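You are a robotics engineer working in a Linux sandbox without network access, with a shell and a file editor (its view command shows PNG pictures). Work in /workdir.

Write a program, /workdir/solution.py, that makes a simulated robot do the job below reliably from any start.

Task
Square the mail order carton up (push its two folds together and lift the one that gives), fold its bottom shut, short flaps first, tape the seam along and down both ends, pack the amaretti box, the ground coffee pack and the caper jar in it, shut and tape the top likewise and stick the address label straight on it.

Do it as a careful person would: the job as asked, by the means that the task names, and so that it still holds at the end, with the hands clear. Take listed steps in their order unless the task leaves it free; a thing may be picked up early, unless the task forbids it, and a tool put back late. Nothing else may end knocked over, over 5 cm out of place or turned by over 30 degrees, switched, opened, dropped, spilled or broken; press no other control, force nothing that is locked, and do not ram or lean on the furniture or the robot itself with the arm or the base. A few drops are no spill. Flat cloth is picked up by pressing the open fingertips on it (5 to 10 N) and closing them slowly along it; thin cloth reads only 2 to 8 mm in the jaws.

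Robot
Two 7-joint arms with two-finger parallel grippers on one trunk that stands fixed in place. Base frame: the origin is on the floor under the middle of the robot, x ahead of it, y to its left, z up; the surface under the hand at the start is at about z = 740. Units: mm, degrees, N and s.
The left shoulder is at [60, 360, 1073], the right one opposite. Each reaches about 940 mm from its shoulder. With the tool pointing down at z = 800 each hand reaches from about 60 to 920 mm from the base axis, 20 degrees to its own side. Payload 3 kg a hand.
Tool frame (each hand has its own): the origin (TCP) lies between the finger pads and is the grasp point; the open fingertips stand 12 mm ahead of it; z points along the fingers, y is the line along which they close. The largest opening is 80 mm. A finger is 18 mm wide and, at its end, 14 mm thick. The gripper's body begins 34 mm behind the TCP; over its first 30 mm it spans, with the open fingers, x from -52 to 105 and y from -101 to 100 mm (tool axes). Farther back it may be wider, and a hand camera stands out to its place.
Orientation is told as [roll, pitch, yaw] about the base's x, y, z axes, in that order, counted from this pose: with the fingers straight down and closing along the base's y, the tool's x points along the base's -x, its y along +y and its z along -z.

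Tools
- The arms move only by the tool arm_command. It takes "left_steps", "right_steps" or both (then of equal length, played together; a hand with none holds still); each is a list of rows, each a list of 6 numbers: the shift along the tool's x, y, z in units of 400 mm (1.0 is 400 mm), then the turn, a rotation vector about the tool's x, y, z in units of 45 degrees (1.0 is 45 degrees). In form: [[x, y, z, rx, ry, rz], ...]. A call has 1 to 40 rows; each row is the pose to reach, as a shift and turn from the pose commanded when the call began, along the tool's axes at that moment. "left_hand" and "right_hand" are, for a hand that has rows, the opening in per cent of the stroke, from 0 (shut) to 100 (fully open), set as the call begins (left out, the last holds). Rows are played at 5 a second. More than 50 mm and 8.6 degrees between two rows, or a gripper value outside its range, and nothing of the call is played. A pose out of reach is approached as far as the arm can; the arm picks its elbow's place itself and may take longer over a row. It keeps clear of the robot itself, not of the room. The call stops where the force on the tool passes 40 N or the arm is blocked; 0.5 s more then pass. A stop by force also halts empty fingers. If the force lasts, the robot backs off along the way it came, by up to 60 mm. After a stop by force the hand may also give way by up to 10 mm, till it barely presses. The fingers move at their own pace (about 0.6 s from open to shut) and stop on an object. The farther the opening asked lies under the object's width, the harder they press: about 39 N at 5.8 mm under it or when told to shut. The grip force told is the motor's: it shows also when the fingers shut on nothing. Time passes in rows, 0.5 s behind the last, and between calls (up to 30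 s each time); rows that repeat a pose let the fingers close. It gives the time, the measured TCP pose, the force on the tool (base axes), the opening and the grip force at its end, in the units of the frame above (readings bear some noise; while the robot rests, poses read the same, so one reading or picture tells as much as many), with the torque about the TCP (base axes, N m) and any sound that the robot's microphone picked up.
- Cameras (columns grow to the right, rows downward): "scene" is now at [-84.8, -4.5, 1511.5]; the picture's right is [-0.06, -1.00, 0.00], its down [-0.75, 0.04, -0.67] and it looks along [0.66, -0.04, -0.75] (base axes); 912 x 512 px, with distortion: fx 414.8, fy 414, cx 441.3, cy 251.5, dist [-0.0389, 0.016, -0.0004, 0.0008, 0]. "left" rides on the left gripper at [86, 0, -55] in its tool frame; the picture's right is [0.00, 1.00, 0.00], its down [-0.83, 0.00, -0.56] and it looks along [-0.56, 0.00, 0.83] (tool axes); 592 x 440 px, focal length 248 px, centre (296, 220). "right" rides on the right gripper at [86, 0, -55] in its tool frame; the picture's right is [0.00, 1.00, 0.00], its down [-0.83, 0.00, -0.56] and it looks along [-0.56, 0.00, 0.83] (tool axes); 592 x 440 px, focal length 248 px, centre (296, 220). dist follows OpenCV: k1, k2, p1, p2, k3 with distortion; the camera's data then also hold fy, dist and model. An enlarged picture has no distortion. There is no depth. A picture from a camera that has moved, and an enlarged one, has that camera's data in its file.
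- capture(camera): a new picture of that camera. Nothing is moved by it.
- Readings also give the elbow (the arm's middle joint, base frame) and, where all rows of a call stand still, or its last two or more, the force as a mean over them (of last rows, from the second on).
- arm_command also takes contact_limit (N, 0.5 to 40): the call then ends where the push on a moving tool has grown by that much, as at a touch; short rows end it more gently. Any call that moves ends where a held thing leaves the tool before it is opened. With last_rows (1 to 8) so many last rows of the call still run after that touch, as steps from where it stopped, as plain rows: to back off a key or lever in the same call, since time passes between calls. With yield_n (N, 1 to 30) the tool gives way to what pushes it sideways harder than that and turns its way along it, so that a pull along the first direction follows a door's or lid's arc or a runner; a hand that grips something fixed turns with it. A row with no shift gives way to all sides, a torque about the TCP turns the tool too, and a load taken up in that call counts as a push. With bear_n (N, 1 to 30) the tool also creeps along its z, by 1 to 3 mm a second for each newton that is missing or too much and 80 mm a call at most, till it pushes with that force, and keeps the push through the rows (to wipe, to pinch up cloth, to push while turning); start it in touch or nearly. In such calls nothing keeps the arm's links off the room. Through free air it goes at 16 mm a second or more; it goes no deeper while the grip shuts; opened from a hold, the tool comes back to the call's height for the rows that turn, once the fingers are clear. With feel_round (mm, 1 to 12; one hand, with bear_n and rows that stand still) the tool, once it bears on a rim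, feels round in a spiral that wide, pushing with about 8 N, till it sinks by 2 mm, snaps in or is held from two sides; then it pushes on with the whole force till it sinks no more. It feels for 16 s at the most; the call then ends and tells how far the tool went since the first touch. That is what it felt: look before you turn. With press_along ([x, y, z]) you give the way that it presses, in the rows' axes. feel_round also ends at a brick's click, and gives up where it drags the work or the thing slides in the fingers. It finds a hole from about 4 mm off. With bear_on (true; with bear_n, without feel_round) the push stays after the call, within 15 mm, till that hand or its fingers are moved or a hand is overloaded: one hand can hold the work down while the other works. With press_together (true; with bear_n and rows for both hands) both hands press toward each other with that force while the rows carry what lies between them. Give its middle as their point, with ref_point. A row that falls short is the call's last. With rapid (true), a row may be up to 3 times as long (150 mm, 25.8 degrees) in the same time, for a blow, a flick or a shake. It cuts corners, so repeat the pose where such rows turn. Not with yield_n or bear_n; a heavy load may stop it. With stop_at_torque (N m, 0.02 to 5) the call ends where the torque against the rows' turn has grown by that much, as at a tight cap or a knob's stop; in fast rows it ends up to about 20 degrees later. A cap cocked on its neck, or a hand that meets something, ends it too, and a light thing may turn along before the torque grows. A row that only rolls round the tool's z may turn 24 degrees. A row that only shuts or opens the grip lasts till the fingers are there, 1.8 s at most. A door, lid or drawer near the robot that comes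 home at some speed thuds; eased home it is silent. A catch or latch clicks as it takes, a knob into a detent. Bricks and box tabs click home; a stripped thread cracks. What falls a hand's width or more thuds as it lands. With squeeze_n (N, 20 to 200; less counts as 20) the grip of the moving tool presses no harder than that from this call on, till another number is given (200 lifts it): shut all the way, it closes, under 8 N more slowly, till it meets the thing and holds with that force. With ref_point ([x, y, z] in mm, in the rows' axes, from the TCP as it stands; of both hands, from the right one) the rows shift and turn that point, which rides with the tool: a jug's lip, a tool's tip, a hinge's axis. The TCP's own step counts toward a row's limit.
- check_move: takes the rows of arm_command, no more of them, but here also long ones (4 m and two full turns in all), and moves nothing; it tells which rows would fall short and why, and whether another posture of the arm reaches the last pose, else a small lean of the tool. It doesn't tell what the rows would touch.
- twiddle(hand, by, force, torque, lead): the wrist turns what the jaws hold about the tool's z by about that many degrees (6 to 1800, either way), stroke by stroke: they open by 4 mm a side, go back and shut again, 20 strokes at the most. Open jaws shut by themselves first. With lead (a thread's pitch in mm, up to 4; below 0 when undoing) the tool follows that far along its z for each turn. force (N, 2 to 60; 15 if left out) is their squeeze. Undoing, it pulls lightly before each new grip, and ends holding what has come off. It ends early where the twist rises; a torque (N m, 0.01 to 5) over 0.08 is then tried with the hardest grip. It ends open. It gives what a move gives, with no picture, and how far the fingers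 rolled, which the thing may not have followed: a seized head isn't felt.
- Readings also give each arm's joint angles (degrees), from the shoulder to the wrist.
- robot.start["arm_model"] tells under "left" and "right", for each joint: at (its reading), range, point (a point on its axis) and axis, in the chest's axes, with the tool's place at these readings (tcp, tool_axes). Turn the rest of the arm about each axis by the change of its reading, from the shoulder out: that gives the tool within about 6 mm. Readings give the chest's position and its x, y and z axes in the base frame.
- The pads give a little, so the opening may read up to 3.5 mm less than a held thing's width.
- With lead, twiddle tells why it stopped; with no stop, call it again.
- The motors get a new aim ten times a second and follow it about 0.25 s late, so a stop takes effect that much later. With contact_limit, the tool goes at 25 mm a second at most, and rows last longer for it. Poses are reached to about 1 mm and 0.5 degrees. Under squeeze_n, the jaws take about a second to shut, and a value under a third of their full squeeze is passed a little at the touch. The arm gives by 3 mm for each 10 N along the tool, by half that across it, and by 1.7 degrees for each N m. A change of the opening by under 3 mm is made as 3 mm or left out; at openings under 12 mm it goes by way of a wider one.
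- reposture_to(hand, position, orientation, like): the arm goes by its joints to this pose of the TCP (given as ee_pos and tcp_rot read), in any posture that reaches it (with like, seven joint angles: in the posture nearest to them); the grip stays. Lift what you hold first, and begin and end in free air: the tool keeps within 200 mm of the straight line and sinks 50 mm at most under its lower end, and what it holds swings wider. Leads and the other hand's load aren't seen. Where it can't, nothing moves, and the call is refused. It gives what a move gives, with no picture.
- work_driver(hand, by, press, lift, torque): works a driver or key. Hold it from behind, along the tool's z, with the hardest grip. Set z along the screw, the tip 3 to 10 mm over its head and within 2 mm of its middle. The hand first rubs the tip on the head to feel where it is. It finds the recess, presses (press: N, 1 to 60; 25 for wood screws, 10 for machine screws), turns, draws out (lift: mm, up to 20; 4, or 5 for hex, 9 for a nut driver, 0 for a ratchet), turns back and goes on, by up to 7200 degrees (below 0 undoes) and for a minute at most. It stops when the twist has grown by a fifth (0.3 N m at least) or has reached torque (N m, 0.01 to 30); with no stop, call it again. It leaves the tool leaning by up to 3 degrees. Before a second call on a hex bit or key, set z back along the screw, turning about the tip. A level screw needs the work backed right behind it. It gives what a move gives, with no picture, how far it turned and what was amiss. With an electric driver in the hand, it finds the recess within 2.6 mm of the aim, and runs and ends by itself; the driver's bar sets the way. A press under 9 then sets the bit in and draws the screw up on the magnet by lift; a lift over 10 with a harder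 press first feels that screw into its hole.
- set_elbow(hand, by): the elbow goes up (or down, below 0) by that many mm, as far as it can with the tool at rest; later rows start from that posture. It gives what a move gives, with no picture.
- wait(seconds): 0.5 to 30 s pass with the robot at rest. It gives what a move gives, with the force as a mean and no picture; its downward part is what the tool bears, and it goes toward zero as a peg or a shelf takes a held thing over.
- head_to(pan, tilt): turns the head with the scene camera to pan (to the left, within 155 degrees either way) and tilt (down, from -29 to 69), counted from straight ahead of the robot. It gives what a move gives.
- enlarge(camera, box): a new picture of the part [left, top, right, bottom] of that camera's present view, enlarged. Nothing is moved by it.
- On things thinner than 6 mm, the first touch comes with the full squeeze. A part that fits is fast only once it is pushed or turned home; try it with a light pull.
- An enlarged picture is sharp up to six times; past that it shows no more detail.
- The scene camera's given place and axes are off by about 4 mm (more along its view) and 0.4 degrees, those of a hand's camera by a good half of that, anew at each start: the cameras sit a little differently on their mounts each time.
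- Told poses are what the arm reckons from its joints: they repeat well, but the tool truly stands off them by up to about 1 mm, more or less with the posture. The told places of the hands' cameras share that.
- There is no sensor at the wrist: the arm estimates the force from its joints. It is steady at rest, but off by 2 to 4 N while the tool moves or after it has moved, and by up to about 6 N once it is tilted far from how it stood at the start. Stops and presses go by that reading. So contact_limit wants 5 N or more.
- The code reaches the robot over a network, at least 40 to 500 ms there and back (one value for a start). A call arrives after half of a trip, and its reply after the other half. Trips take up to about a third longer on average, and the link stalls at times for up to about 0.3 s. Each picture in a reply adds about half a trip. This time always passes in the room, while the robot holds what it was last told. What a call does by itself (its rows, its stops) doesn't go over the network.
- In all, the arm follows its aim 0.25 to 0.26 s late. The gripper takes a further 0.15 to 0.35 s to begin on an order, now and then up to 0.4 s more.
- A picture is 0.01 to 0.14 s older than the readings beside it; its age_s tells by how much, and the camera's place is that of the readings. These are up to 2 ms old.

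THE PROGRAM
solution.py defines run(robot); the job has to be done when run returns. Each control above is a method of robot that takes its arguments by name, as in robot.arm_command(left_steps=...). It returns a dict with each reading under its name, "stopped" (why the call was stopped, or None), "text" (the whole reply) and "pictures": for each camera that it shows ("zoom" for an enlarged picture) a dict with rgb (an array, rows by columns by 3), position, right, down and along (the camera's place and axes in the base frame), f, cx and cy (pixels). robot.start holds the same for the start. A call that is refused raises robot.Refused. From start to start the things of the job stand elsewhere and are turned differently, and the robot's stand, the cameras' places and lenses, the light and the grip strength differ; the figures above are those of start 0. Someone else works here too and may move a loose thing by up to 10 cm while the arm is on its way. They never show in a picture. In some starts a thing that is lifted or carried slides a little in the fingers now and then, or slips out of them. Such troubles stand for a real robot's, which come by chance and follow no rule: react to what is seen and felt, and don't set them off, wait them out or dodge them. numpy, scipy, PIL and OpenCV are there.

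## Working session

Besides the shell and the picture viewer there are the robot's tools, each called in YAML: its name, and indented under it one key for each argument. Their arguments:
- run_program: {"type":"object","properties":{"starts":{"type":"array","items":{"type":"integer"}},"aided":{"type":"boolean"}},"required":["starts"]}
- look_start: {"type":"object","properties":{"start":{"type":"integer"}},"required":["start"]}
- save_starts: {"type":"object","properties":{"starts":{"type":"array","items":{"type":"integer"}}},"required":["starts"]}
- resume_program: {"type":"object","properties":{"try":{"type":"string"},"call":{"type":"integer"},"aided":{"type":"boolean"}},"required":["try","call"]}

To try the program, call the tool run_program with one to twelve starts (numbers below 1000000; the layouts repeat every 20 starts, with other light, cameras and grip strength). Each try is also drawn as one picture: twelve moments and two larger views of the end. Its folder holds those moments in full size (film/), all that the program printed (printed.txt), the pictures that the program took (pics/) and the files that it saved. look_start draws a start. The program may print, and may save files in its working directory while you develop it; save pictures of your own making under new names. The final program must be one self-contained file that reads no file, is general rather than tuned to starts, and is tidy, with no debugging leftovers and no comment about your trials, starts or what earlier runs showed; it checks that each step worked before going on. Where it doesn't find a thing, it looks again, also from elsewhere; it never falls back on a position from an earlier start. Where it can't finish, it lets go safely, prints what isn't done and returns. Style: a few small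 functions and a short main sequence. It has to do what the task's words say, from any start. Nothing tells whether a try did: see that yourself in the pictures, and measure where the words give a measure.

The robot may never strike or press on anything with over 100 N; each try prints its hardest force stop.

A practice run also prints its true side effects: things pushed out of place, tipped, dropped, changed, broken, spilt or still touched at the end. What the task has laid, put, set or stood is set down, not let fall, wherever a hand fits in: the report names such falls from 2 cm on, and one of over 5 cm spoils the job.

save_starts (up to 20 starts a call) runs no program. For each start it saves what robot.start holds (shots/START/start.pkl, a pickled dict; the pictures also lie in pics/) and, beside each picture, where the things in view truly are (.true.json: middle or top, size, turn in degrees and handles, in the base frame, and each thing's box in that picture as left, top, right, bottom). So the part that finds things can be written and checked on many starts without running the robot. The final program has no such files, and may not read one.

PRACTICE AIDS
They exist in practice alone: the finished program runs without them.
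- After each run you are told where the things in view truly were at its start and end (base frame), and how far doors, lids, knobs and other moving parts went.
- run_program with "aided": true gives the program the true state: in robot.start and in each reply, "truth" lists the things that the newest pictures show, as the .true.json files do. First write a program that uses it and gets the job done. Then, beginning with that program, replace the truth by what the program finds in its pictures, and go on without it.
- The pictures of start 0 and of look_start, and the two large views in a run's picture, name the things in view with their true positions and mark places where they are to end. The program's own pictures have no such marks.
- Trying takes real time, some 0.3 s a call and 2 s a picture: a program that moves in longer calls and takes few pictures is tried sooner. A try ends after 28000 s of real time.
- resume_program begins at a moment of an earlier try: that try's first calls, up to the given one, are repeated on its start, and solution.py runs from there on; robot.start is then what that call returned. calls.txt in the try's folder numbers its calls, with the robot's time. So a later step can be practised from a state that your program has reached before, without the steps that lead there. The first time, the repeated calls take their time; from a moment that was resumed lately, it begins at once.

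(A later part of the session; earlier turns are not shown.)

```bash
cd /workdir; cat src/a_geometry.py src/b_vision.py
```

```text
"""Sets up a mail order carton, packs it, tapes it and labels it. Lengths are in mm, angles in degrees."""
from contextlib import contextmanager, suppress
from dataclasses import dataclass

import cv2
import numpy as np
from scipy.spatial.transform import Rotation

X, Y, Z = np.eye(3)
LEFT, RIGHT = "left", "right"
SIDE = {LEFT: 1, RIGHT: -1}
DOWN = np.diag([-1.0, 1.0, -1.0])  # tool axes with the fingers down, closing along y
TABLE = 740
TIP = 12  # from the TCP to the fingertips

# The carton: half its length and width between the creases, its walls' and flaps' height.
LENGTH, WIDTH, WALL, FLAP = 112, 76.5, 112, 75
GOODS = {  # colour, size, and the opening to ask for a grip that leaves no dent
    "amaretti box": ("red", (100, 52, 50), 47.5),
    "ground coffee pack": ("green", (90, 48, 45), 41),
    "caper jar": ("gold", (52, 52, 60), 34),
}


class Trouble(Exception):
    """A step did not go as it should."""


class OutOfReach(Trouble):
    """An arm fell short of its aim."""


class GivenUp(Exception):
    """A step went wrong time and again."""


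def require(condition, complaint):
    if not condition:
        raise Trouble(complaint)


# ---------------------------------------------------------------- geometry

def sin(angle):
    return np.sin(np.radians(angle))


def cos(angle):
    return np.cos(np.radians(angle))


def wrap(angle, period=360, around=0):
    return (angle - around + period / 2) % period - period / 2 + around


def turn(axis, angle):
    return Rotation.from_rotvec(np.multiply(axis, angle), degrees=True).as_matrix()


def rotvec(matrix):
    return Rotation.from_matrix(matrix).as_rotvec(degrees=True)


def distance(a, b):
    return np.linalg.norm(np.subtract(a, b), axis=-1)


@dataclass(frozen=True)
class Place:
    """A point of the table and a heading; its own coordinates are along, across (to the left) and up."""
    x: float
    y: float
    yaw: float = 0.0

    @property
    def xy(self):
        return np.array([self.x, self.y])

    @property
    def axes(self):
        c, s = cos(self.yaw), sin(self.yaw)
        return np.array([[c, -s, 0], [s, c, 0], [0, 0, 1]])

    def world(self, points):
        return np.asarray(points) @ self.axes.T + (self.x, self.y, TABLE)

    def local(self, points):
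        return (np.asarray(points) - (self.x, self.y, TABLE)) @ self.axes

    def moved(self, along=0, across=0, yaw=0):
        return Place(*self.world((along, across, 0))[:2], self.yaw + yaw)

    def shifted(self, way):
        return Place(*self.xy + way[:2], self.yaw)

    def pose(self, along, across, up, yaw=0, roll=0, pitch=0):
        """The tool pose here: fingers down, turned by yaw, then leaned about this place's own axes."""
        return self.world((along, across, up)), self.axes @ turn(Y, pitch) @ turn(X, roll) @ turn(Z, yaw) @ DOWN


def between(a, b, count):
    return [Place(*values) for values in np.linspace((a.x, a.y, a.yaw), (b.x, b.y, b.yaw), count)]


def offset(pose, shift=(0, 0, 0), tool=(0, 0, 0)):
    """The pose shifted along the base's axes and along its own."""
    return pose[0] + shift + pose[1] @ tool, pose[1]


def block(along, across, up):
    """The points of a lattice; with two values each, the corners of a block."""
    return np.array([(a, b, c) for a in along for b in across for c in up], float)


def disc(radius, up, along=0, across=0):
    return np.array([(along + radius * cos(a), across + radius * sin(a), z) for a in range(0, 360, 15) for z in up])


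def patch(along, across):
    """Points spread over a rectangle."""
    return block(*(np.linspace(a, b, int((b - a) / 12) + 2) for a, b in (along, across)), [0])


def gap(points, place, along, across):
    """How far the nearest of the points lies outside a rectangle of that place (below 0: inside)."""
    low, high = np.transpose([along, across])
    out = np.abs(place.local(points)[:, :2] - (low + high) / 2) - (high - low) / 2
    return (np.linalg.norm(np.maximum(out, 0), axis=1) + np.minimum(out.max(axis=1), 0)).min()


# ---------------------------------------------------------------- shapes, each a list of convex parts

def carton_shape(shear, short=0, long=0, upright=False):
    """The standing carton, its upper flaps folded in by these angles; upright: on its shut bottom."""
    base, lower = (2, 90) if upright else (FLAP, 0)
    slant = np.array([cos(shear), sin(shear), 0])
    parts = []
    for side in (1, -1):
        end = side * (LENGTH - 2) * X, (WIDTH - 4) * slant, side * np.cross(slant, Z), short, 4
        flank = side * WIDTH * slant, (LENGTH - 3.5) * X, side * Y, long, 0
        for middle, half, out, upper, sunk in (end, flank):
            corners = middle + block((-1, 1), (-1.7, 1.7), [0]) @ (half, out, Z)
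            sheets = [(base + sunk, FLAP * (-cos(lower) * Z - sin(lower) * out)),
                      (base, WALL * Z),
                      (base + WALL - sunk, FLAP * (cos(upper) * Z - sin(upper) * out))]
            parts += [np.r_[corners, corners + extent] + level * Z for level, extent in sheets]
    return parts


def lying_shape(shear):
    """The carton on its front wall; the bottom flaps point across, the left fold lies ahead."""
    rest = np.array([0, -FLAP - WALL / 2, WIDTH * sin(shear) + 3.5])
    return [part @ turn(X, 90) + rest for part in carton_shape(shear)]


def middle_height(tip):
    """Of the carton with its bottom shut, tipped so far from bottom up."""
    return 94.7 * abs(cos(tip)) + 114 * abs(sin(tip))


def tipped_shape(tip):
    tip = 90 * round(tip / 90)
    return [(part - middle_height(0) * Z) @ turn(Y, -tip) + middle_height(tip) * Z for part in carton_shape(90, 90, 90)]


def good_shape(name):
    length, width, height = GOODS[name][1]
    if name == "caper jar":
        return [disc(19.5, (height - 9, height))]  # its lid
    return [block((-length / 2, length / 2), (-width / 2, width / 2), (0, height))]


def label_shape(up):
    return [block((-57, 57), (-38, 38), [up])]


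GUN_SHAPE = [disc(35, [56], 36.5, 10), block((-153, -22), (-27.5, -7.5), (9, 37))]  # its red hub and handle


# ---------------------------------------------------------------- vision

# A colour is a list of blocks in log(red/green), log(blue/green), log(brightness) and the first two's sum,
# each counted from the table's grey. Red, green and white have further blocks for where a lamp glares on them.
ANY = (-9, 9)
CARD, TAPE = ((0.08, 0.3), (-0.52, -0.15), ANY, (-9, 0.015)), ((0.27, 0.7), (-9, -0.52), ANY, ANY)
SHADED_CARD = (0.08, 0.22), (-0.2, -0.06), (-0.7, 9), (-9, 0.06)
COLOURS = {
    "card": [CARD],
    "tape": [TAPE],
    "carton": [CARD, SHADED_CARD, TAPE],
    "red": [((0.9, 9), ANY, ANY, ANY), ((0.55, 9), (-0.45, 9), ANY, ANY), ((0.2, 9), (-0.07, 9), (0, 9), ANY)],
    "green": [((-9, -0.13), (-0.6, 0.1), ANY, ANY), ((-9, -0.05), (-0.2, 0.06), (0.3, 0.72), ANY)],
    "gold": [((0.08, 0.36), (-9, -0.52), ANY, ANY)],
    "white": [((-0.12, 0.12), (-0.2, 0.15), (0.72, 9), ANY), ((-0.35, 0), (-0.1, 0.2), (0.88, 9), ANY)],
    "table": [((-0.08, 0.08), (-0.1, 0.1), (-0.7, 0.6), ANY)],
}
FINGER_ROW = 280  # in a hand's picture, the fingers show below this row


class Picture:
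    """A camera's picture with its colour cast taken out. grey is about how that camera shows the table;
    where that isn't known yet, it is the commonest tone at the bare points."""

    def __init__(self, data, on_hand, grey, bare):
        self.origin = np.array(data["position"], float)
        self.axes = np.array([data["right"], data["down"], data["along"]], float)
        self.lens = np.array([[data["f"], 0, data["cx"]], [0, data.get("fy") or data["f"], data["cy"]], [0, 0, 1]])
        rgb = np.ascontiguousarray(data["rgb"][:, :, :3])
        if data.get("dist") is not None:
            rgb = cv2.undistort(rgb, self.lens, np.array(data["dist"], float))
        red, green, blue = np.moveaxis(np.log(cv2.GaussianBlur(rgb.astype(np.float32), (0, 0), 0.8) + 4), 2, 0)
        self.tones = np.dstack([red - green, blue - green, green, red + blue - 2 * green])
        samples, some = (t[abs(t[..., 2] - 4.05) < 0.75] for t in (self.tones[::4, ::4], self.tones_at(bare)))
        if grey is None:
            require(len(some) > 20, "the table is not to be seen")
            grey = some[(distance(some[:, None, :2], some[:, :2]) < 0.12).sum(axis=1).argmax()]
        for radius in (0.2, 0.12, 0.08, 0.05):
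            near = samples[distance(samples[:, :2], grey[:2]) < radius]
            grey = np.median(near, axis=0) if len(near) else grey
        self.grey, self.tones = grey, self.tones - grey
        self.tones[rgb.min(axis=2) > 215] *= 0, 0, 1, 0  # what is overexposed is white
        self.open = np.ones(green.shape, bool)
        self.open[FINGER_ROW:] = not on_hand
        self.print_size = 7 if on_hand else 3

    def mask(self, colour):
        bounds = np.array(COLOURS[colour], float).swapaxes(1, 2)
        return np.any([cv2.inRange(self.tones, low.copy(), high.copy()) for low, high in bounds], axis=0)

    def carton_mask(self, has_bottom):
        """Card and tape, with all that they enclose if it has a bottom, else without the shaded table inside."""
        mask = self.mask("carton").astype(np.uint8)
        if not has_bottom:
            return (mask > 0) & (self.tones[:, :, 2] > -0.7)
        outlines = cv2.findContours(cv2.medianBlur(mask, 3), cv2.RETR_EXTERNAL, cv2.CHAIN_APPROX_SIMPLE)[0]
        return cv2.drawContours(mask, outlines, -1, 1, cv2.FILLED) > 0

    def pixels(self, points):
        seen = (points - self.origin) @ self.axes.T @ self.lens.T
        return seen[:, :2] / np.maximum(seen[:, 2:], 20)

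    def tones_at(self, points):
        return cv2.remap(self.tones, self.pixels(points).astype(np.float32)[None], None, cv2.INTER_NEAREST)[0]

    def shows(self, colour, points):
        """Tells for each of these points whether the picture has the colour there."""
        pixels = self.pixels(points).astype(np.float32)[None]
        return cv2.remap(self.mask(colour).astype(np.uint8), pixels, None, cv2.INTER_NEAREST)[0] > 0

    def points(self, pixels, up):
        """Where these pixels lie, if that is so high over the table."""
        rays = np.c_[pixels, np.ones(len(pixels))] @ np.linalg.inv(self.lens).T @ self.axes
        return self.origin + rays * ((TABLE + up - self.origin[2]) / np.minimum(rays[:, 2:], -0.05))

    def draw(self, parts, place):
        canvas = np.zeros(self.open.shape, np.uint8)
        for part in parts:
            corners = np.round(self.pixels(place.world(part)) * 16).astype(np.int32)
            cv2.fillConvexPoly(canvas, cv2.convexHull(corners), 1, shift=4)
        return canvas

    def blobs(self, colour):
        """The convex outlines of the patches of a colour, largest first. Pale print counts with a patch."""
        mask = self.mask(colour).astype(np.uint8)
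        if colour in ("red", "green"):
            reach = np.ones((self.print_size,) * 2)
            mask |= cv2.dilate(cv2.medianBlur(mask, 3), reach) & (self.tones[:, :, 2] > 0.6) & ~self.mask("card")
            mask = cv2.morphologyEx(mask, cv2.MORPH_CLOSE, reach)
        mask = cv2.medianBlur(mask, 7 if colour == "card" else 3)
        outlines = cv2.findContours(mask, cv2.RETR_EXTERNAL, cv2.CHAIN_APPROX_NONE)[0]
        return sorted((cv2.convexHull(o)[:, 0] for o in outlines if len(o) > 12), key=cv2.contourArea, reverse=True)

    def footprint(self, outline, up):
        """The place, length and width of the least rectangle round an outline at that height."""
        (x, y), (length, width), yaw = cv2.minAreaRect(self.points(outline, up)[:, :2].astype(np.float32))
        if width > length:
            length, width, yaw = width, length, yaw + 90
        return Place(x, y, wrap(yaw, 180)), length, width

    def filled(self, outlines):
        canvas = np.zeros(self.open.shape, np.uint8)
        for outline in outlines:
            cv2.fillConvexPoly(canvas, outline, 1)
        return canvas > 0

    def fit(self, mask, shape, place, angles=(), step=8.0):
        """Shifts, turns and folds shape(*angles) till it covers the mask best. Gives place, angles and the match."""
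        gain = cv2.GaussianBlur(np.where(mask, 1, -1).astype(np.float32), (0, 0), 1.5) * self.open

        def drawn(values):
            return self.draw(shape(*values[3:]), Place(*values[:3]))

        def score(values):
            return gain[drawn(values) > 0].sum()

        values = np.array([place.x, place.y, place.yaw, *angles], float)
        best = score(values)
        moves = np.diag([1, 1] + [0.6] * (len(values) - 2))
        while step > 0.2:
            before = best
            for move in (*moves, *-moves):
                while (trial := score(values + step * move)) > best:
                    values, best = values + step * move, trial
            step = step if best > before else step / 2
        inside = drawn(values)
        near = (cv2.dilate(inside, np.ones((15, 15))) > 0) & self.open
        match = (mask & (inside > 0))[near].sum() / max((mask | (inside > 0))[near].sum(), 1)
        return Place(*values[:3]), values[3:], match


def find_block(picture, colour, parts, wanted):
    """The place of a one-coloured convex thing, among the patches that wanted(place) accepts; or None."""
    found = []
    low, high = parts[0].min(axis=0), parts[0].max(axis=0)
    for outline in picture.blobs(colour):
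        place, length, width = picture.footprint(outline, (low[2] + high[2]) / 2)
        if wanted(place) and 0.7 < length / (high - low)[0] < 1.9 and 0.7 < width / (high - low)[1] < 2.6:
            mask = picture.filled([outline])
            found += [picture.fit(mask, lambda: parts, place.moved(yaw=yaw)) for yaw in (0, 60, -60)]
    place, _, match = max(found, key=lambda fit: fit[2], default=(None, None, 0))
    return Place(place.x, place.y, wrap(place.yaw, 180)) if match > 0.72 else None


def find_good(picture, name, wanted):
    return find_block(picture, GOODS[name][0], good_shape(name), wanted)


def find_label(picture, wanted, up=75):
    return find_block(picture, "white", label_shape(up), wanted)


def shows_handle(picture, gun):
    return picture.shows("red", gun.world(patch((-130, -90), (-20, -12)) + 33 * Z)).mean() > 0.5


def find_gun(picture, wanted):
    found = []
    outlines = [o for o in picture.blobs("red") if wanted(picture.footprint(o, 30)[0])]
    for outline in outlines:
        hub, length, width = picture.footprint(outline, 56)
        if 42 < width and length < 95:
            for yaw in range(-180, 180, 30):
                guess = Place(hub.x, hub.y, yaw).moved(-37, -10)
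                found.append(picture.fit(picture.filled(outlines), lambda: GUN_SHAPE, guess))
    place, _, match = max(found, key=lambda fit: fit[2], default=(None, None, 0))
    return Place(place.x, place.y, wrap(place.yaw)) if match > 0.72 and shows_handle(picture, place) else None


def find_gun_handle(picture, wanted):
    """The middle of the handle, heading for the roll, on whichever side the gun lies."""
    for outline in picture.blobs("red"):
        handle, length, width = picture.footprint(outline, 32)
        if wanted(handle) and 105 < length < 175 and width < 60:
            ends = handle, handle.moved(yaw=180)
            shares = [picture.shows("tape", end.world(patch((70, 180), (-80, 80)) + 50 * Z)).mean() for end in ends]
            if max(shares) > 0.08:
                return ends[np.argmax(shares)]
    return None


def find_flat_carton(picture, wanted):
    for outline in picture.blobs("card"):
        place, length, width = picture.footprint(outline, 8)
        if wanted(place) and abs(length - 375) < 50 and abs(width - 262) < 50:
            place = Place(place.x, place.y, wrap(place.yaw, 180, 80))
            place, _, match = picture.fit(picture.mask("card"), lambda: lying_shape(2), place)
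            if match > 0.8:
                return place
    return None


def find_table(picture):
    """The x of the table's front edge, the y of its left one, and points along the foot of the leaflet behind."""
    xs, ys = np.arange(200, 1200, 4), np.arange(-700, 700, 4)
    pixels = picture.pixels(block(xs, ys, [TABLE])).astype(np.float32).reshape(len(xs), len(ys), 2)

    def plan(colour):
        mask = cv2.remap(picture.mask(colour).astype(np.uint8), pixels, None, cv2.INTER_NEAREST)
        return cv2.morphologyEx(mask, cv2.MORPH_OPEN, np.ones((5, 5)))

    _, patches, sizes, _ = cv2.connectedComponentsWithStats(plan("table"))
    top = patches == 1 + sizes[1:, cv2.CC_STAT_AREA].argmax()
    front = np.percentile(xs[top[:, top.any(axis=0)].argmax(axis=0)], 20) + 10
    left = np.median(ys[::-1][top[abs(xs - front - 200) < 150, ::-1].argmax(axis=1)]) - 10
    paper = plan("white") * (xs > front + 340)[:, None]
    paper[-1] = 1
    return front, left, np.c_[xs[paper.argmax(axis=0)], ys, np.full(len(ys), TABLE)][(ys < 0)][::4]
```

```bash
cd /workdir; cat src/c_motion.py src/d_plan.py
```

```text
# ---------------------------------------------------------------- motion

HOME = {LEFT: (np.array([450, 420, 1100]), DOWN), RIGHT: (np.array([450, -560, 1100]), DOWN)}
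EASY_POSTURE = [0, -20, 0, 135, 0, 65, 10]  # joint angles with the elbow up
MID_YAW = {LEFT: -65, RIGHT: 55}  # the middle of each wrist's range


def coordinates(hand, pose):
    """A pose as position, lean and yaw; going straight between these keeps the wrist in its range."""
    position, axes = pose
    hinge = np.cross(-Z, axes[:, 2])
    lean = hinge / max(np.linalg.norm(hinge), 1e-9) * np.degrees(np.arccos(np.clip(-axes[2, 2], -1, 1)))
    return np.r_[position, lean, wrap(rotvec(turn(lean, -1) @ axes @ DOWN)[2], 360, MID_YAW[hand])]


class Robot:
    """The robot's controls, in terms of tool poses (position, axes) in the base frame."""

    def __init__(self, controls):
        self.controls, self.state = controls, controls.start
        self.aim = {hand: self.pose(hand) for hand in SIDE}
        self.camera_error = {hand: np.zeros(3) for hand in SIDE}  # in tool axes
        self.greys = {}
        self.bare = block(range(450, 950, 15), range(-700, 450, 15), [TABLE])  # where the table's top may show

    def call(self, control, **arguments):
        try:
            self.state = {**self.state, **getattr(self.controls, control)(**arguments)}
        except self.controls.Refused as refusal:
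            raise Trouble(f"{control} was refused: {refusal}") from refusal

    def read(self, hand, reading):
        return np.array(self.state[f"{hand}_{reading}"], float)

    def pose(self, hand):
        turned = Rotation.from_euler("xyz", self.read(hand, "tcp_rot"), degrees=True).as_matrix()
        return self.read(hand, "ee_pos"), turned @ DOWN

    def force(self, hand):
        self.call("wait", seconds=0.5)
        return self.read(hand, "ft_force")

    def holds(self, hand):
        return self.read(hand, "finger_force") > 2 and self.read(hand, "opening") > 15

    def picture(self, camera):
        data = self.controls.capture(camera=camera)["pictures"][camera]
        picture = Picture(data, camera in SIDE, self.greys.get(camera), self.bare)
        self.greys.setdefault(camera, picture.grey)
        if camera in SIDE:
            picture.origin -= self.aim[camera][1] @ self.camera_error[camera]
        return picture

    def steps(self, hand, poses):
        position, axes = self.aim[hand]
        rows = [np.r_[(p - position) @ axes / 400, rotvec(axes.T @ a) / 45].tolist() for p, a in poses]
        return {hand + "_steps": rows}

    def reaches(self, hand, *poses):
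        return "fall short" not in self.controls.check_move(**self.steps(hand, poses))["text"]

    def play(self, paths, step=45, grip=None, **options):
        """Takes the hands through their poses together, in rows of that step. Tells if a touch ended it."""
        legs = np.array([[coordinates(hand, pose) for pose in (self.aim[hand], *path)] for hand, path in paths.items()])
        rows = []
        for start, end in zip(legs.swapaxes(0, 1), legs.swapaxes(0, 1)[1:]):
            swing = distance(start[:, 3:6], end[:, 3:6]) + abs(start[:, 6] - end[:, 6])
            count = max(distance(start[:, :3], end[:, :3]).max() / step, swing.max() / np.clip(step / 2, 3, 8), 0.5)
            rows += list(np.linspace(start, end, int(np.ceil(count)) + 1)[1:])
        if grip is not None:
            options.update({hand + "_hand": min(grip / 0.8, 100) for hand in paths})
        for first in range(0, len(rows), 40):
            for index, hand in enumerate(paths):
                poses = [(row[index, :3], turn(row[index, 3:6], 1) @ turn(Z, row[index, 6]) @ DOWN)
                         for row in rows[first:first + 40]]
                options.update(self.steps(hand, poses))
                self.aim[hand] = poses[-1]
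            self.call("arm_command", **options)
            short = max(self.settle(hand) for hand in paths)
            if self.state["stopped"]:
                require("contact_limit" in options, f"the arm was stopped: {self.state['stopped']}")
                return True
            if short > 15 and "bear_n" not in options:
                raise OutOfReach("a pose is out of reach")
        return False

    def settle(self, hand):
        """Takes the reached pose for the aim where the arm fell short of it, and tells by how much."""
        position, axes = self.pose(hand)
        shift, swing = distance(position, self.aim[hand][0]), np.linalg.norm(rotvec(axes.T @ self.aim[hand][1]))
        force, torque = (np.linalg.norm(self.read(hand, "ft_" + load)) for load in ("force", "torque"))
        if self.state["stopped"] or shift > 2.5 + 0.35 * force or swing > 2 + 2 * torque:
            self.aim[hand] = position, axes
            return shift + swing
        return 0

    def move(self, hand, *poses, **options):
        return self.play({hand: poses}, **options)

    def shift(self, hand, by, **options):
        return self.move(hand, offset(self.aim[hand], by), **options)

    def both(self, pose_of, *waypoints, **options):
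        return self.play({hand: [pose_of(hand, *point) for point in waypoints] for hand in SIDE}, **options)

    def grip(self, opening, *hands, **options):
        """Sets the opening and tells the narrowest one reached."""
        self.play({hand: [self.aim[hand]] * 8 for hand in hands}, grip=opening, **options)
        return min(self.read(hand, "opening") for hand in hands)

    def rest(self, *hands):
        """Lifts the hands and takes them aside. An arm that falls short, or ends twisted, goes by its joints."""
        lifted = {hand: offset(self.aim[hand], max(0, 1060 - self.aim[hand][0][2]) * Z) for hand in hands}
        with suppress(OutOfReach):
            self.play({hand: [lifted[hand], HOME[hand]] for hand in hands})
        for hand in hands:
            home, twist = HOME[hand][0], max(abs(self.read(hand, "joint angles")[[2, 4]]))
            if distance(self.aim[hand][0], home) > 10 or twist > 30:
                self.call("reposture_to", hand=hand, position=home.tolist(), orientation=[0, 0, 0], like=EASY_POSTURE)
                self.aim[hand] = self.pose(hand)

    def let_go(self):
        """Opens both hands a little, draws them back along their fingers and takes them aside."""
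        for hand in SIDE:
            with suppress(Trouble):
                self.grip(self.read(hand, "opening") + 12, hand)
                self.move(hand, offset(self.aim[hand], 15 * Z, -45 * Z), step=10)
        for hand in SIDE:
            with suppress(Trouble):
                self.rest(hand)


def from_side(place, hand, along, out, up, lean):
    """The pose with the fingertips that far out on the hand's own side, spread lengthwise, leaning in from there."""
    side = SIDE[hand]
    return offset(place.pose(along, side * out, up, yaw=-90 * side, roll=-lean * side), tool=-TIP * Z)


# ---------------------------------------------------------------- where things are, and where to work

SHOULDER = {LEFT: (60, 360), RIGHT: (60, -360)}
REACH = 775  # from the shoulder, with the fingers down
CARRY = 230  # the TCP's height over the table with goods in the hand


@dataclass
class Bench:
    """What is known of the table and the things on it."""
    front: float
    left: float
    leaflet: np.ndarray
    carton: Place
    gun: Place
    label: Place
    goods: dict
    spot: Place = None  # where the carton is turned over and packed
    taping: Place = None  # where it is taped
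    stray_gun: Place = None  # where the gun lies since it slipped out of the hand
    upright: bool = False  # its bottom is no longer up

    @property
    def rim(self):
        """The height of the upper flaps' creases."""
        return WALL if self.upright else FLAP + WALL

    def feeder_points(self):
        return self.label.world(np.r_[patch((-42, 85), (-60, 60)), patch((-57, -42), (-38, 38))])

    def gun_points(self):
        parts = disc(54, [0], 36, 10), patch((-153, -22), (-28, -6)), patch((90, 153), (-62, -15))
        return self.gun.world(np.concatenate(parts))

    def tall_points(self, carton):
        """The feeder, the leaflet, which leans back, and the carton at that place."""
        return np.concatenate([self.feeder_points(), self.leaflet + 20 * X, carton_points(carton)])

    def low_points(self, without):
        """The feeder and the other goods."""
        others = [good_points(name, place) for name, place in self.goods.items() if name != without]
        return np.concatenate([self.feeder_points(), *others])


def carton_points(place):
    return place.world(patch((-114, 114), (-78, 78)))


def good_points(name, place):
    length, width, _ = GOODS[name][1]
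    if name == "caper jar":
        return place.world(disc(width / 2, [0]))
    return place.world(patch((-length / 2, length / 2), (-width / 2, width / 2)))


def spare_reach(hand, place, along=0, across=0):
    return REACH - distance(place.world((along, across, 0))[:2], SHOULDER[hand])


def within_reach(hand, place, up):
    """The place itself, or the nearest one that the hand can get over at that height."""
    way, limit = place.xy - SHOULDER[hand], np.sqrt((REACH - 56) ** 2 - (up - 100) ** 2) + 75
    return Place(*(SHOULDER[hand] + way * min(1, limit / np.linalg.norm(way))), place.yaw)


def search(finder, what, robot, hand, near, up):
    """Finds a thing with a hand's camera: from over where it should be, then from round about."""
    side = SIDE[hand]
    for step in ((0, 0), (-90, 0), (0, 110), (0, -110), (60, 0), (-190, 0), (190, -60 * side, -80 * side)):
        with suppress(OutOfReach):
            robot.move(hand, within_reach(hand, near.moved(*step), up).pose(0, 0, up))
            if (found := finder(robot.picture(hand))) is not None:
                return found
    raise Trouble(f"the {what} is not to be seen")


def within(place, radius):
    return lambda other: distance(other.xy, place.xy) < radius


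def sight_flat_carton(robot, near, yaw=0):
    def finder(picture):
        return find_flat_carton(picture, within(near, 200))
    return search(finder, "flat carton", robot, RIGHT, Place(near.x, near.y, yaw).moved(-10), 370)


def calibrate(robot, near):
    """Sights the flat carton from opposite sides: half the difference is the error of the right hand's camera."""
    first = sight_flat_carton(robot, near)
    second = sight_flat_carton(robot, first, yaw=180)
    error = np.r_[first.xy - second.xy, 0] / 2
    require(np.linalg.norm(error) < 10, "the flat carton has been moved")
    robot.camera_error[RIGHT] += error @ DOWN
    return Place(*(first.xy - error[:2]), first.yaw)


def sight_shape(robot, bench, shape, guesses, up):
    """Fits shape(*angles) to the carton from that high over it. Keeps its place and gives the angles."""
    def finder(picture):
        mask = picture.carton_mask(bench.upright)
        fits = [picture.fit(mask, shape, bench.carton, angles, step=16) for angles in guesses]
        place, fitted, match = max(fits, key=lambda fit: fit[2])
        return (place, fitted) if match > 0.76 else None
    viewpoint = Place(*bench.carton.xy, wrap(bench.carton.yaw, 90)).moved(-55)
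    bench.carton, fitted = search(finder, "carton", robot, RIGHT, viewpoint, up)
    return fitted


def sight_carton(robot, bench, shear=90, short=0, long=0):
    """Measures the standing carton, starting from these angles of its walls and upper flaps."""
    def shape(*angles):
        return carton_shape(*angles, bench.upright)
    return sight_shape(robot, bench, shape, [(shear, short, long)], bench.rim + 285)


def survey(robot):
    """Looks the table over with the head's camera, whose aim is checked by a hand's."""
    for pan, tilt in ((-10, 48), (-20, 42), (5, 42)):
        robot.rest(LEFT, RIGHT)
        robot.call("head_to", pan=pan, tilt=tilt)
        picture = robot.picture("scene")
        front, left, _ = find_table(picture)
        robot.bare = robot.bare[picture.shows("table", robot.bare)]

        def on_table(place):
            return front < place.x < front + 620 and -1000 < place.y < left

        rough = find_flat_carton(picture, on_table)
        if rough is None:
            continue
        carton = calibrate(robot, rough)
        rays = [place.world(8 * Z) - picture.origin for place in (rough, carton)]
        error = np.cross(*rays) / np.prod(np.linalg.norm(rays, axis=1))
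        picture.axes = picture.axes @ Rotation.from_rotvec(error).as_matrix().T
        goods = {name: find_good(picture, name, lambda place: on_table(place) and place.y > carton.y) for name in GOODS}
        gun = find_gun(picture, lambda place: on_table(place) and place.y < carton.y)
        label = find_label(picture, on_table)
        if None not in (gun, label, *goods.values()):
            return Bench(*find_table(picture), carton, gun, label, goods)
    raise Trouble("not all the things of the job are to be seen")


def choose_stand(bench, room_for_work, yaws):
    """A place with room for the standing carton, for the hands at its short flaps and for the work to be done."""
    feeder, gun = bench.feeder_points(), bench.gun_points()

    def merit(place):
        room = min(room_for_work(place, feeder), place.x - bench.front - 90,
                   max(spare_reach(LEFT, place, 189) + 60, spare_reach(RIGHT, place, 189) + 40),
                   gap(bench.leaflet, place, (-165, 165), (-120, 120)), gap(feeder, place, (0, 190), (-40, 40)),
                   gap(gun, place, (-100, 100), (-190, 190)))
        return min(room, 12) - 0.04 * distance(place.xy, (555, -170)) - 0.1 * place.yaw

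    return max((Place(x, y, yaw) for x in range(505, 660, 5) for y in range(-260, -40, 5) for yaw in yaws), key=merit)


def room_to_pack(place, feeder):
    """Both hands have to get beside the carton, and the left one into it."""
    return min(spare_reach(LEFT, place, 53, 15), spare_reach(LEFT, place, 0, -43),
               gap(feeder, place, (-115, 115), (-185, 185)))


def room_to_tape(place, feeder):
    """The right wrist and the gun's handle have to keep their distance from the shoulder at either end."""
    near, far, handle = distance(place.world([(-390, -195, 0), (140, -195, 0), (-420, 0, 0)])[:, :2], SHOULDER[RIGHT])
    return min((near - 220) / 3, 760 - far, handle - 85, spare_reach(LEFT, place, -70),
               gap(feeder, place, (-115, 115), (-150, 150)), gap(feeder, place, (-90, -45), (0, 220)))


def opening_zones(start, flat):
    """The rectangles that the flat carton slides through, and that the hands need at its folds."""
    slide = [(place, (-188, 188), (-134, 134)) for place in between(start, flat, 5)[1:]]
    hands = [(flat, sorted((side * 185, side * out)), (-half, half))
             for side in (1, -1) for out, half in ((245, 103), (322, 15))]
    return slide + hands


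def choose_flat_place(bench, tolerance):
    """Where the flat carton has room to be opened and stood up; its own place if that is nearly as good."""
    start = bench.carton
    fixed = np.concatenate([bench.feeder_points(), bench.gun_points(), bench.leaflet])

    def merit(flat):
        wrist = flat.world((0, 376, 0))  # as the left hand takes the carton by its bottom flap
        reach = spare_reach(LEFT, flat, 205), spare_reach(LEFT, flat) + 55, spare_reach(LEFT, flat, 0, 111)
        room = min(min(reach) + 20, flat.x - bench.front - 80, wrist[0] - 155, 3 * (35 - abs(flat.yaw - 87)))
        if room > -10:
            room = min(room, *(gap(fixed, *zone) for zone in opening_zones(start, flat)))
        return min(room, 25) - 0.01 * distance(flat.xy, (570, -215)) - 0.1 * abs(flat.yaw - 90)

    places = (Place(x, y, yaw) for x in range(510, 680, 15) for y in range(-345, -60, 15) for yaw in range(60, 116, 5))
    best = max(places, key=merit)
    return start if merit(start) > min(merit(best) - tolerance, 10) else best


def body_room(points, grasp):
    """The room that tall things at these points leave for the hand's body and its camera."""
    return min(gap(points, grasp, (-20, 20), (-101, 101)), gap(points, grasp, (-110, 54), (-16, 16)))


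def grasp_room(bench, name, grasp, boxed):
    """The room for a hand at this grasp; boxed: with the open carton at its spot."""
    half = GOODS[name][1][1] / 2 + 33
    room = gap(bench.low_points(name), grasp, (-9, 9), (-half, half))
    return min(room, body_room(bench.spot.world(patch((-118, 118), (-143, 143))), grasp)) if boxed else room


def wrist_yaws(hand, yaw, period=180):
    """Those of the yaws that come to the same which the hand can take."""
    return [turned for turned in yaw + np.arange(-360, 361, period) if -200 < SIDE[hand] * turned < 45]


def choose_grasp(bench, name, hand, boxed=False):
    """The best place for the hand over one of the goods, and the room it has."""
    place, is_round, boxed = bench.goods[name], name == "caper jar", boxed or bench.upright
    yaws = wrist_yaws(hand, place.yaw, 15 if is_round else 180)
    shifts = [0] if boxed or is_round else range(-36, 37, 6)
    best = max((Place(*place.moved(shift).xy, yaw) for shift in shifts for yaw in yaws),
               key=lambda grasp: min(grasp_room(bench, name, grasp, boxed), 15)
               - 0.15 * distance(grasp.xy, place.xy) - 0.01 * abs(SIDE[hand] * grasp.yaw + 45))
    return best, grasp_room(bench, name, best, boxed)


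def choose_hand(place):
    return LEFT if spare_reach(LEFT, place) > min(spare_reach(RIGHT, place), -5) else RIGHT


def choose_parking(bench, name, hand, zones):
    """A free place for one of the goods, out of these zones."""
    others = bench.low_points(name)

    def merit(place):
        own = good_points(name, place)
        room = min(spare_reach(LEFT, place) - 40, spare_reach(hand, place) + 15,
                   place.x - bench.front - 60, bench.left - place.y - 60,
                   grasp_room(bench, name, place, True), gap(others, place, (-70, 70), (-70, 70)),
                   gap(bench.leaflet, place, (-130, 130), (-130, 130)), *(gap(own, *zone) for zone in zones))
        return min(room, 25) - 0.02 * distance(place.xy, bench.goods[name].xy)

    places = (Place(x, y, yaw) for x in range(400, 800, 30) for y in range(40, 420, 30) for yaw in (0, -90))
    return max(places, key=merit)
```

```bash
cd /workdir; sed -n 1,440p src/e_steps.py
```

```text
# ---------------------------------------------------------------- the goods

def sight_good(robot, bench, name, hand):
    def finder(picture):
        return find_good(picture, name, within(bench.goods[name], 260))
    bench.goods[name] = search(finder, name, robot, hand, Place(*bench.goods[name].xy, -20 * SIDE[hand]), CARRY + 20)


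def pick_good(robot, bench, name, hand):
    """Takes one of the goods by its top. Gives the grasp and the TCP's height in it."""
    _, width, height = GOODS[name][1]
    grasp, _ = choose_grasp(bench, name, hand)
    above = within_reach(hand, grasp, CARRY).pose(0, 0, CARRY)
    for way_to_look in ([above, grasp.pose(0, 0, height + 80)], [above]):
        robot.move(hand, *way_to_look, grip=width + 16)
        if seen := find_good(robot.picture(hand), name, within(bench.goods[name], 20)):
            break
    require(seen is not None, f"the {name} has been moved")
    bench.goods[name] = seen
    grasp, _ = choose_grasp(bench, name, hand)
    over_feeder = gap(bench.feeder_points(), grasp, (-20, 20), (-101, 101)) < 8
    up = max(height + TIP - 16, 46 * over_feeder)
    robot.move(hand, grasp.pose(0, 0, height + 45))
    touched = robot.move(hand, grasp.pose(0, 0, up), step=5, contact_limit=10)
    require(not touched, f"something is in the way of the {name}")
    robot.grip(GOODS[name][2], hand, squeeze_n=20)
    require(robot.holds(hand), f"the fingers missed the {name}")
    return grasp, up


def set_down(robot, hand, place, up):
    robot.move(hand, place.pose(0, 0, up + 15), step=30)
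    robot.move(hand, place.pose(0, 0, up), step=4, contact_limit=8)
    robot.grip(robot.read(hand, "opening") + 12, hand)
    robot.shift(hand, 70 * Z, step=12)


@contextmanager
def carrying(robot, bench, name, hand, high):
    """Lifts one of the goods. After a trouble it is put back, or looked for under the hand if it slipped out."""
    grasp, up = pick_good(robot, bench, name, hand)
    lifted = within_reach(hand, grasp, high).pose(0, 0, high)
    try:
        robot.move(hand, grasp.pose(0, 0, up + 30), step=10)
        robot.move(hand, lifted, step=30)
        yield grasp, up
    except Trouble:
        if robot.holds(hand):
            robot.move(hand, offset(robot.aim[hand], (TABLE + high - robot.aim[hand][0][2]) * Z), lifted, step=20)
            set_down(robot, hand, grasp, up)
        else:
            bench.goods[name] = Place(*robot.aim[hand][0][:2])
        raise


def draw_along(robot, hand, place, heights, way, force):
    """Presses on a thing whose top lies between these heights, and slides it along the way."""
    low, high = np.add(heights, TIP)
    robot.move(hand, within_reach(hand, place, CARRY).pose(0, 0, CARRY), place.pose(0, 0, high + 30), grip=20)
    touched = robot.move(hand, place.pose(0, 0, low), step=4, contact_limit=6)
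    require(touched and robot.aim[hand][0][2] < TABLE + high, "the fingers did not come down on the thing to slide")
    robot.move(hand, *[robot.aim[hand]] * 5, offset(robot.aim[hand], way), step=5, bear_n=force)
    robot.shift(hand, 70 * Z, step=12)


def draw_good_free(robot, bench, name, hand):
    """Slides one of the goods out of a place where the fingers can't get round it."""
    def room(way):
        end = start.shifted(way)
        return min(grasp_room(bench, name, end, bench.upright), spare_reach(hand, end) + 30, end.x - bench.front - 40)

    start, height = bench.goods[name], GOODS[name][1][2]
    press = max((Place(*start.xy, yaw) for yaw in wrist_yaws(hand, start.yaw + 90)),
                key=lambda place: min(body_room(carton_points(bench.carton), place), 90))
    draw_along(robot, hand, press, (height - 8, height + 5), max(disc(55, [0]), key=room), 6)
    sight_good(robot, bench, name, hand)


def park_good(robot, bench, name, zones):
    hand, high = choose_hand(bench.goods[name]), CARRY if bench.upright else 140
    sight_good(robot, bench, name, hand)
    if choose_grasp(bench, name, hand)[1] < -3 and name != "caper jar":
        draw_good_free(robot, bench, name, hand)
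    place = choose_parking(bench, name, hand, zones)
    with carrying(robot, bench, name, hand, high) as (grasp, up):
        there = Place(place.x, place.y, SIDE[hand] * place.yaw).moved(-grasp.local(bench.goods[name].world(0 * Z))[0])
        robot.move(hand, within_reach(hand, there, high).pose(0, 0, high), step=30)
        set_down(robot, hand, there, up)
    bench.goods[name] = Place(place.x, place.y, wrap(place.yaw, 180))
    robot.rest(hand)


def make_room(robot, bench):
    """Puts aside those goods that the carton would meet, and slides the flat carton to where it can be opened."""
    def in_the_way(name):
        points = good_points(name, bench.goods[name])
        room = choose_grasp(bench, name, LEFT, boxed=True)[1], spare_reach(LEFT, bench.goods[name])
        return min(*room, *(gap(points, *zone) for zone in zones)) < 6

    bench.spot = choose_stand(bench, room_to_pack, yaws=[15])
    bench.taping = choose_stand(bench, room_to_tape, yaws=[16, 24])
    movable = list(GOODS) * 2
    for tolerance in range(1, 14):
        bench.carton = sight_flat_carton(robot, bench.carton)
        flat = choose_flat_place(bench, tolerance)
        zones = opening_zones(bench.carton, flat) + [(bench.carton, (-188, 188), (-134, 134))]
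        zones += [(place, (-190, 190), (-125, 125)) for place in between(flat, Place(*bench.spot.xy, 90), 4)]
        zones += [(bench.taping, (-135, 135), (-135, 135))]
        if waiting := list(filter(in_the_way, movable)):
            name = max(waiting, key=lambda name: choose_grasp(bench, name, LEFT)[1])
            robot.rest(RIGHT)
            attempt(park_good, robot, bench, name, zones)
            movable.remove(name)
        elif flat == bench.carton:
            return
        else:
            slide_flat_carton(robot, bench.carton, flat.moved(yaw=0.15 * (flat.yaw - bench.carton.yaw)))
            bench.carton = flat
    raise Trouble("the flat carton won't slide")


# ---------------------------------------------------------------- setting the carton up

def slide_flat_carton(robot, start, end):
    """Presses on the carton and moves it in small loops, in which it follows the fingers' turn."""
    robot.move(RIGHT, start.pose(-20, 0, 150), start.pose(-20, 0, 40), grip=78)
    robot.move(RIGHT, start.pose(-20, 0, 10), step=3, contact_limit=6)
    up = robot.aim[RIGHT][0][2] - TABLE
    places = between(start, end, 33)
    loops = [place.pose(-20 + 8 * sin(45 * k), 8 - 8 * cos(45 * k), up) for k, place in enumerate(places)]
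    robot.move(RIGHT, *loops[:1] * 5, *loops, step=20, bear_n=10)
    robot.shift(RIGHT, 80 * Z, step=20)


def sight_lying_carton(robot, bench):
    """Tells how far the carton's walls are up."""
    return sight_shape(robot, bench, lying_shape, ([2], [20], [35]), 360)[0]


def push_folds_together(robot, bench):
    """Pushes the two folds together and lifts the right one, till the walls stand."""
    catch = 6.3  # the height at which the right fingertips' edge gets between the two layers

    def at_fold(hand, out, angle, up=0):
        if hand == LEFT:
            lean = np.interp(angle, (35, 50), (10, 24))
            return from_side(frame, hand, 0, out, 0.7 + 9 * sin(lean) + up, lean)
        inward, rise = 152 * (cos(2) - cos(angle)), 152 * (sin(angle) - sin(2))
        return from_side(frame, hand, 0, out - inward, catch + rise + up, 10)

    for _ in range(6):
        bench.carton = sight_flat_carton(robot, bench.carton)
        frame = bench.carton.moved(yaw=-90)
        robot.both(at_fold, (204, 2, 300), (204, 2, 75), grip=60)
        robot.both(at_fold, (204, 2, 18), step=12)
        robot.both(at_fold, (204, 2), (190, 2), (190, 9), (184, 9), step=2.5)
        robot.both(at_fold, (184, 12), (186, 16), (190, 25), (192, 35), step=6)
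        push = (robot.force(LEFT) - robot.read(RIGHT, "ft_force")) @ frame.axes[:, 1] / 2
        if 3 < push < 17:
            break
        robot.both(at_fold, (190, 20), (190, 4), (204, 4), step=6)
        robot.both(at_fold, (215, 4, 300))
        robot.rest(LEFT)
        catch += 0.9 if push > 9 else -0.9
    else:
        raise Trouble("the carton's fold does not give")
    robot.both(at_fold, *[(192, angle) for angle in range(38, 83, 4)], step=11)
    robot.shift(RIGHT, frame.axes @ (0, -12, 12), step=4)
    robot.shift(RIGHT, frame.axes @ (0, -80, 30), step=8)
    robot.shift(LEFT, frame.axes @ (0, 20, 100), step=20)
    robot.rest(LEFT)


def open_carton(robot, bench):
    if sight_lying_carton(robot, bench) < 18:
        push_folds_together(robot, bench)
    require(sight_lying_carton(robot, bench) > 18, "the carton fell flat again")


def stand_carton_up(robot, bench):
    """Lifts the carton by its upper bottom flap and stands it at the spot, bottom up."""
    shear = sight_lying_carton(robot, bench)
    lying, standing = bench.carton, Place(*bench.spot.xy, 90)
    up = 2 * WIDTH * sin(shear) + 6
    robot.rest(RIGHT)

    def pinch(place, across, up, lean):
        return place.pose(-5, across, up, yaw=180, roll=-lean)

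    def way_in(lean):
        return [pinch(lying, 171, up + 54, lean), pinch(lying, 159, up + 9, lean), pinch(lying, 117, up, lean)]

    robot.move(LEFT, pinch(lying, 140, 260, 25), grip=48)
    lean = next((lean for lean in (55, 49) if robot.reaches(LEFT, *way_in(lean))), 43)
    robot.move(LEFT, *way_in(lean), step=12)
    require(robot.grip(0, LEFT, squeeze_n=200) > 1, "the fingers missed the flap")
    back, hanging = -WIDTH * sin(shear), pinch(within_reach(LEFT, lying, 268), 0, 268, 0)
    robot.move(LEFT, pinch(lying, 111, up + 74, lean - 10), hanging, pinch(standing, back, 268, 0), step=12)
    robot.move(LEFT, pinch(standing, back, 249, 0), step=4, contact_limit=8)
    robot.grip(30, LEFT)
    robot.shift(LEFT, 60 * Z, step=15)
    robot.rest(LEFT)
    bench.carton = standing
    sight_carton(robot, bench, 28)


def square_carton(robot, bench):
    """Shears the carton past square by its short flaps and back, so that it stays square."""
    start, _, _ = sight_carton(robot, bench, 28)
    first = bench.carton
    inset = 15 * cos(start)  # towards the blunt corners, where a finger has room
    aside = np.clip(19 - 41 * sin(start) / cos(start), 3, 9)  # sets the inner fingers midway between the flaps

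    def pinch(hand, shear, up, aside=0):
        place = Place(first.x, first.y, first.yaw - (shear - start) / 7)
        flap = place.moved(SIDE[hand] * (LENGTH - 1), 0, shear + 180)
        return flap.pose(SIDE[hand] * inset, SIDE[hand] * aside, up)

    robot.both(pinch, (start, 320, aside), grip=24)
    robot.both(pinch, (start, 285, aside), step=20)
    require(not robot.both(pinch, (start, 243, aside), step=5, contact_limit=8), "a finger met the edge of a flap")
    robot.both(pinch, (start, 243), grip=0)
    require(robot.grip(0, LEFT, RIGHT, squeeze_n=200) > 1, "the fingers missed a short flap")
    robot.both(pinch, *[(shear, 255) for shear in (*np.linspace(start, 140, 20), *np.linspace(135, 90, 9))], step=10)
    robot.both(pinch, (90, 245), step=4)
    robot.grip(30, LEFT, RIGHT)
    robot.both(pinch, (90, 320), step=20)
    robot.rest(LEFT)
    bench.carton = first.moved(yaw=(start - 90) / 7)
    require(sight_carton(robot, bench)[0] > 76, "the carton did not stay square")


# ---------------------------------------------------------------- moving the carton

def stands_at(place, goal, tolerance):
    return distance(place.xy, goal.xy) < tolerance and abs(place.yaw - goal.yaw) < 0.4 * tolerance


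def move_by_flap(robot, bench, goal, short):
    """Unless the carton stands at the goal, lifts it there by its left long flap. short: its short flaps' fold."""
    def pinch(place, up):
        return place.pose(WIDTH * cos(shear), WIDTH * sin(shear), up, yaw=180)

    shear, _, _ = sight_carton(robot, bench, 85, short)
    if stands_at(bench.carton, goal, 15):
        return
    robot.rest(RIGHT)
    there = goal if short else goal.moved(WIDTH * (cos(80) - cos(shear)))  # open walls spring back once they hang
    robot.move(LEFT, pinch(bench.carton, 320), pinch(bench.carton, 290), grip=30)
    require(not robot.move(LEFT, pinch(bench.carton, 245), step=5, contact_limit=8), "a finger met the edge of a flap")
    require(robot.grip(0, LEFT) > 1, "the fingers missed the long flap")
    robot.move(LEFT, pinch(bench.carton, 263), pinch(there, 263), step=8)
    robot.move(LEFT, pinch(there, 247), step=4, contact_limit=8)
    robot.grip(30, LEFT)
    robot.shift(LEFT, 60 * Z, step=15)
    robot.rest(LEFT)
    bench.carton = goal
    sight_carton(robot, bench, 80, short)
    require(stands_at(bench.carton, goal, 15), "the carton is off its place")


def slide_carton(robot, bench, there):
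    """Takes the carton between the hands, just under its rim, and slides it sideways."""
    def beside(hand, place, out, up):
        return from_side(place, hand, 0, out, bench.rim + up, 25)

    robot.both(beside, (bench.carton, 140, 118), grip=80)
    robot.both(beside, (bench.carton, 105, -22), step=20)
    robot.both(beside, (bench.carton, 86.5, -22), (there, 86.5, -22), (there, 105, -17), step=6)
    robot.both(beside, (there, 140, 118), step=25)
    robot.rest(LEFT)
    bench.carton = there


def push_carton(robot, bench, by):
    """Pushes the carton lengthwise by its end."""
    def behind(out, up):
        return from_side(bench.carton.moved(yaw=-90 * np.sign(by)), RIGHT, 0, out, bench.rim + up, 12)

    robot.move(RIGHT, behind(142, 118), grip=80)
    robot.move(RIGHT, behind(142, -12), step=15)
    robot.move(RIGHT, behind(122 - abs(by), -12), behind(142 - abs(by), -12), step=6)
    robot.shift(RIGHT, 130 * Z, step=25)
    bench.carton = bench.carton.moved(by)


def slide_to_taping_place(robot, bench):
    sight_carton(robot, bench, short=90, long=40)
    if stands_at(bench.carton, bench.taping, 18):
        return
    along = bench.taping.local(bench.carton.world(0 * Z))[0]
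    slide_carton(robot, bench, bench.taping.moved(along))
    if abs(along) > 12:
        push_carton(robot, bench, -along)
    sight_carton(robot, bench, short=90, long=40)
    require(stands_at(bench.carton, bench.taping, 25), "the carton is off its place")


# ---------------------------------------------------------------- flaps

def left_hands_end(box, margin=0):
    """1 if the left hand reaches the carton's far end, else -1."""
    return 1 if spare_reach(LEFT, box, 189) > margin - 70 else -1


def stroke_short_flaps(robot, bench, deep):
    """Each hand's inner finger strokes one short flap in; deep: far enough for it to stay below level."""
    box = bench.carton

    def stroke(hand, end, up, out=3):
        return from_side(box, hand, left_hands_end(box) * SIDE[hand] * (end + 54), out, bench.rim - 4 + up, 18)

    robot.both(stroke, (100, 130, 150), grip=80)
    robot.both(stroke, (143 if deep else 130, 70, 90), (130, 62), (130, 42), step=20)
    inside = [(68, -3), (72, -28), (80, -37), (92, -37)] if deep else [(64, -12)]
    robot.both(stroke, (90, 46), (70, 31), (62, 10), *inside, step=6)
    robot.both(stroke, *[(70, -33), (66, -18)] * deep, (64, 30), step=8)
    robot.both(stroke, (90, 110), (90, 130, 150), step=25)


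def on_long_flap(box, hand, rim, fold):
    """The pose that holds that side's long flap folded in so far, pushing from outside."""
    radius, clear = np.clip(56 - fold / 4, 45, 56), 2 + 9 * abs(cos(40 + fold))
    out, up = WIDTH - radius * sin(fold) + clear * cos(fold), radius * cos(fold) + clear * sin(fold)
    return from_side(box, hand, 0, out, rim + up, 40)


def push_long_flaps(robot, bench, hands, folds, step=6):
    paths = {hand: [on_long_flap(bench.carton, hand, bench.rim, fold) for fold in folds] for hand in hands}
    robot.play(paths, step)


def release_long_flaps(robot, bench):
    push_long_flaps(robot, bench, SIDE, range(80, 19, -10), step=12)
    robot.both(lambda hand: from_side(bench.carton, hand, 0, 130, bench.rim + 120, 40), (), step=20)
    robot.rest(LEFT)
    require(sight_carton(robot, bench, short=90, long=40)[2] > 25, "the long flaps sprang back")


def fold_short_bottom_flaps(robot, bench):
    """Where the right hand has to take the far end, the carton points straight ahead, so the arms don't cross."""
    place = bench.taping if left_hands_end(bench.taping, margin=10) > 0 else Place(*bench.taping.xy, 6)
    move_by_flap(robot, bench, place, short=0)
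    stroke_short_flaps(robot, bench, deep=True)
    robot.rest(LEFT)
    shear, short, _ = sight_carton(robot, bench, short=95)
    require(short > 75 and abs(shear - 90) < 7, "the short flaps did not stay down")


def fold_long_bottom_flaps(robot, bench):
    move_by_flap(robot, bench, bench.taping, short=95)
    box, rim = bench.carton, bench.rim
    robot.both(lambda hand: from_side(box, hand, 0, 140, rim + 130, 40), (), grip=80)
    robot.both(lambda hand: from_side(box, hand, 0, 100, rim + 58, 40), (), step=25)
    push_long_flaps(robot, bench, SIDE, range(0, 93, 4))
    release_long_flaps(robot, bench)


def splay_top(robot, bench):
    """Creases the long top flaps outward, so that a hand can reach into the carton."""
    sight_carton(robot, bench)
    box = bench.carton

    def inside(hand, out, up):
        return from_side(box, hand, 0, out, WALL + up, 25)

    def arc(angle):
        clear = 2 + 9 * abs(cos(angle - 25))
        return WIDTH + 58 * sin(angle) - clear * cos(angle), 58 * cos(angle) + clear * sin(angle)

    robot.both(inside, (170, 150), grip=40)
    robot.both(inside, (130, 130), (52, 100), step=25)
    robot.both(inside, (52, 58), *map(arc, range(0, 106, 5)), step=7)
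    robot.both(inside, *map(arc, range(100, 39, -10)), (120, 130), step=15)
    robot.rest(LEFT)
    require(sight_carton(robot, bench, long=-52)[2] < -35, "the long flaps sprang back")


def fold_top(robot, bench):
    """The left hand's body keeps the short flaps down till the first long flap covers them."""
    sight_carton(robot, bench, long=-52)
    box = bench.carton
    stroke_short_flaps(robot, bench, deep=False)

    def get_under(hand):
        robot.move(hand, from_side(box, hand, 0, 190, 220, 40), from_side(box, hand, 0, 175, 130, 40), step=20, grip=80)

    robot.move(LEFT, box.pose(0, 35, 220, yaw=-90), grip=0)
    robot.move(LEFT, box.pose(0, 35, 130, yaw=-90), step=15)
    robot.move(LEFT, box.pose(0, 35, 74, yaw=-90), step=4)
    robot.rest(RIGHT)
    get_under(RIGHT)
    push_long_flaps(robot, bench, [RIGHT], range(-70, 41, 5))
    robot.move(LEFT, box.pose(0, 45, 100, yaw=-90), box.pose(0, 55, 220, yaw=-90), step=10)
    push_long_flaps(robot, bench, [RIGHT], range(45, 96, 5))
    get_under(LEFT)
    push_long_flaps(robot, bench, [LEFT], range(-70, 96, 5))
    release_long_flaps(robot, bench)


# ---------------------------------------------------------------- tape

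GUN_GRIP = (-40, -16, 29)  # where the handle is held, in the lying gun's coordinates
ROLLER = (181, 34, 0)  # from the roller's axis to there: along the handle, and towards the roll
HANDLE_END = (294, 34, 0)


def propped(pose):
    """The pose pitched so that the handle's end lies against the hand, and the gun can't swing in the fingers."""
    return pose[0], pose[1] @ turn(Y, -18)


def handy(gun):
    """The gun's place, or the nearest one at which the hand reaches the front of its handle."""
    way = gun.world(GUN_GRIP)[:2] - SHOULDER[RIGHT]
    return gun.shifted(-way * max(0, 1 - 830 / np.linalg.norm(way)))


def sight_gun(robot, near):
    return search(lambda picture: find_gun(picture, within(near, 350)), "tape gun", robot, RIGHT, near.moved(-40), 280)


def grasp_gun(robot, grasp, squeeze=200):
    """Tells how thick the handle is between the fingers."""
    robot.move(RIGHT, offset(grasp, 180 * Z), offset(grasp, 60 * Z), grip=58)
    require(not robot.move(RIGHT, grasp, step=5, contact_limit=12), "something is in the way of the tape gun")
    thickness = robot.grip(0, RIGHT, squeeze_n=squeeze)
    require(18 < thickness < 42, "the fingers missed the tape gun's handle")
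    return thickness


def release_gun(robot):
    robot.grip(52, RIGHT)
    robot.shift(RIGHT, 60 * Z, step=15)


def drag_gun(robot, start, end):
    """Slides the gun over the table by the rear of its handle."""
```

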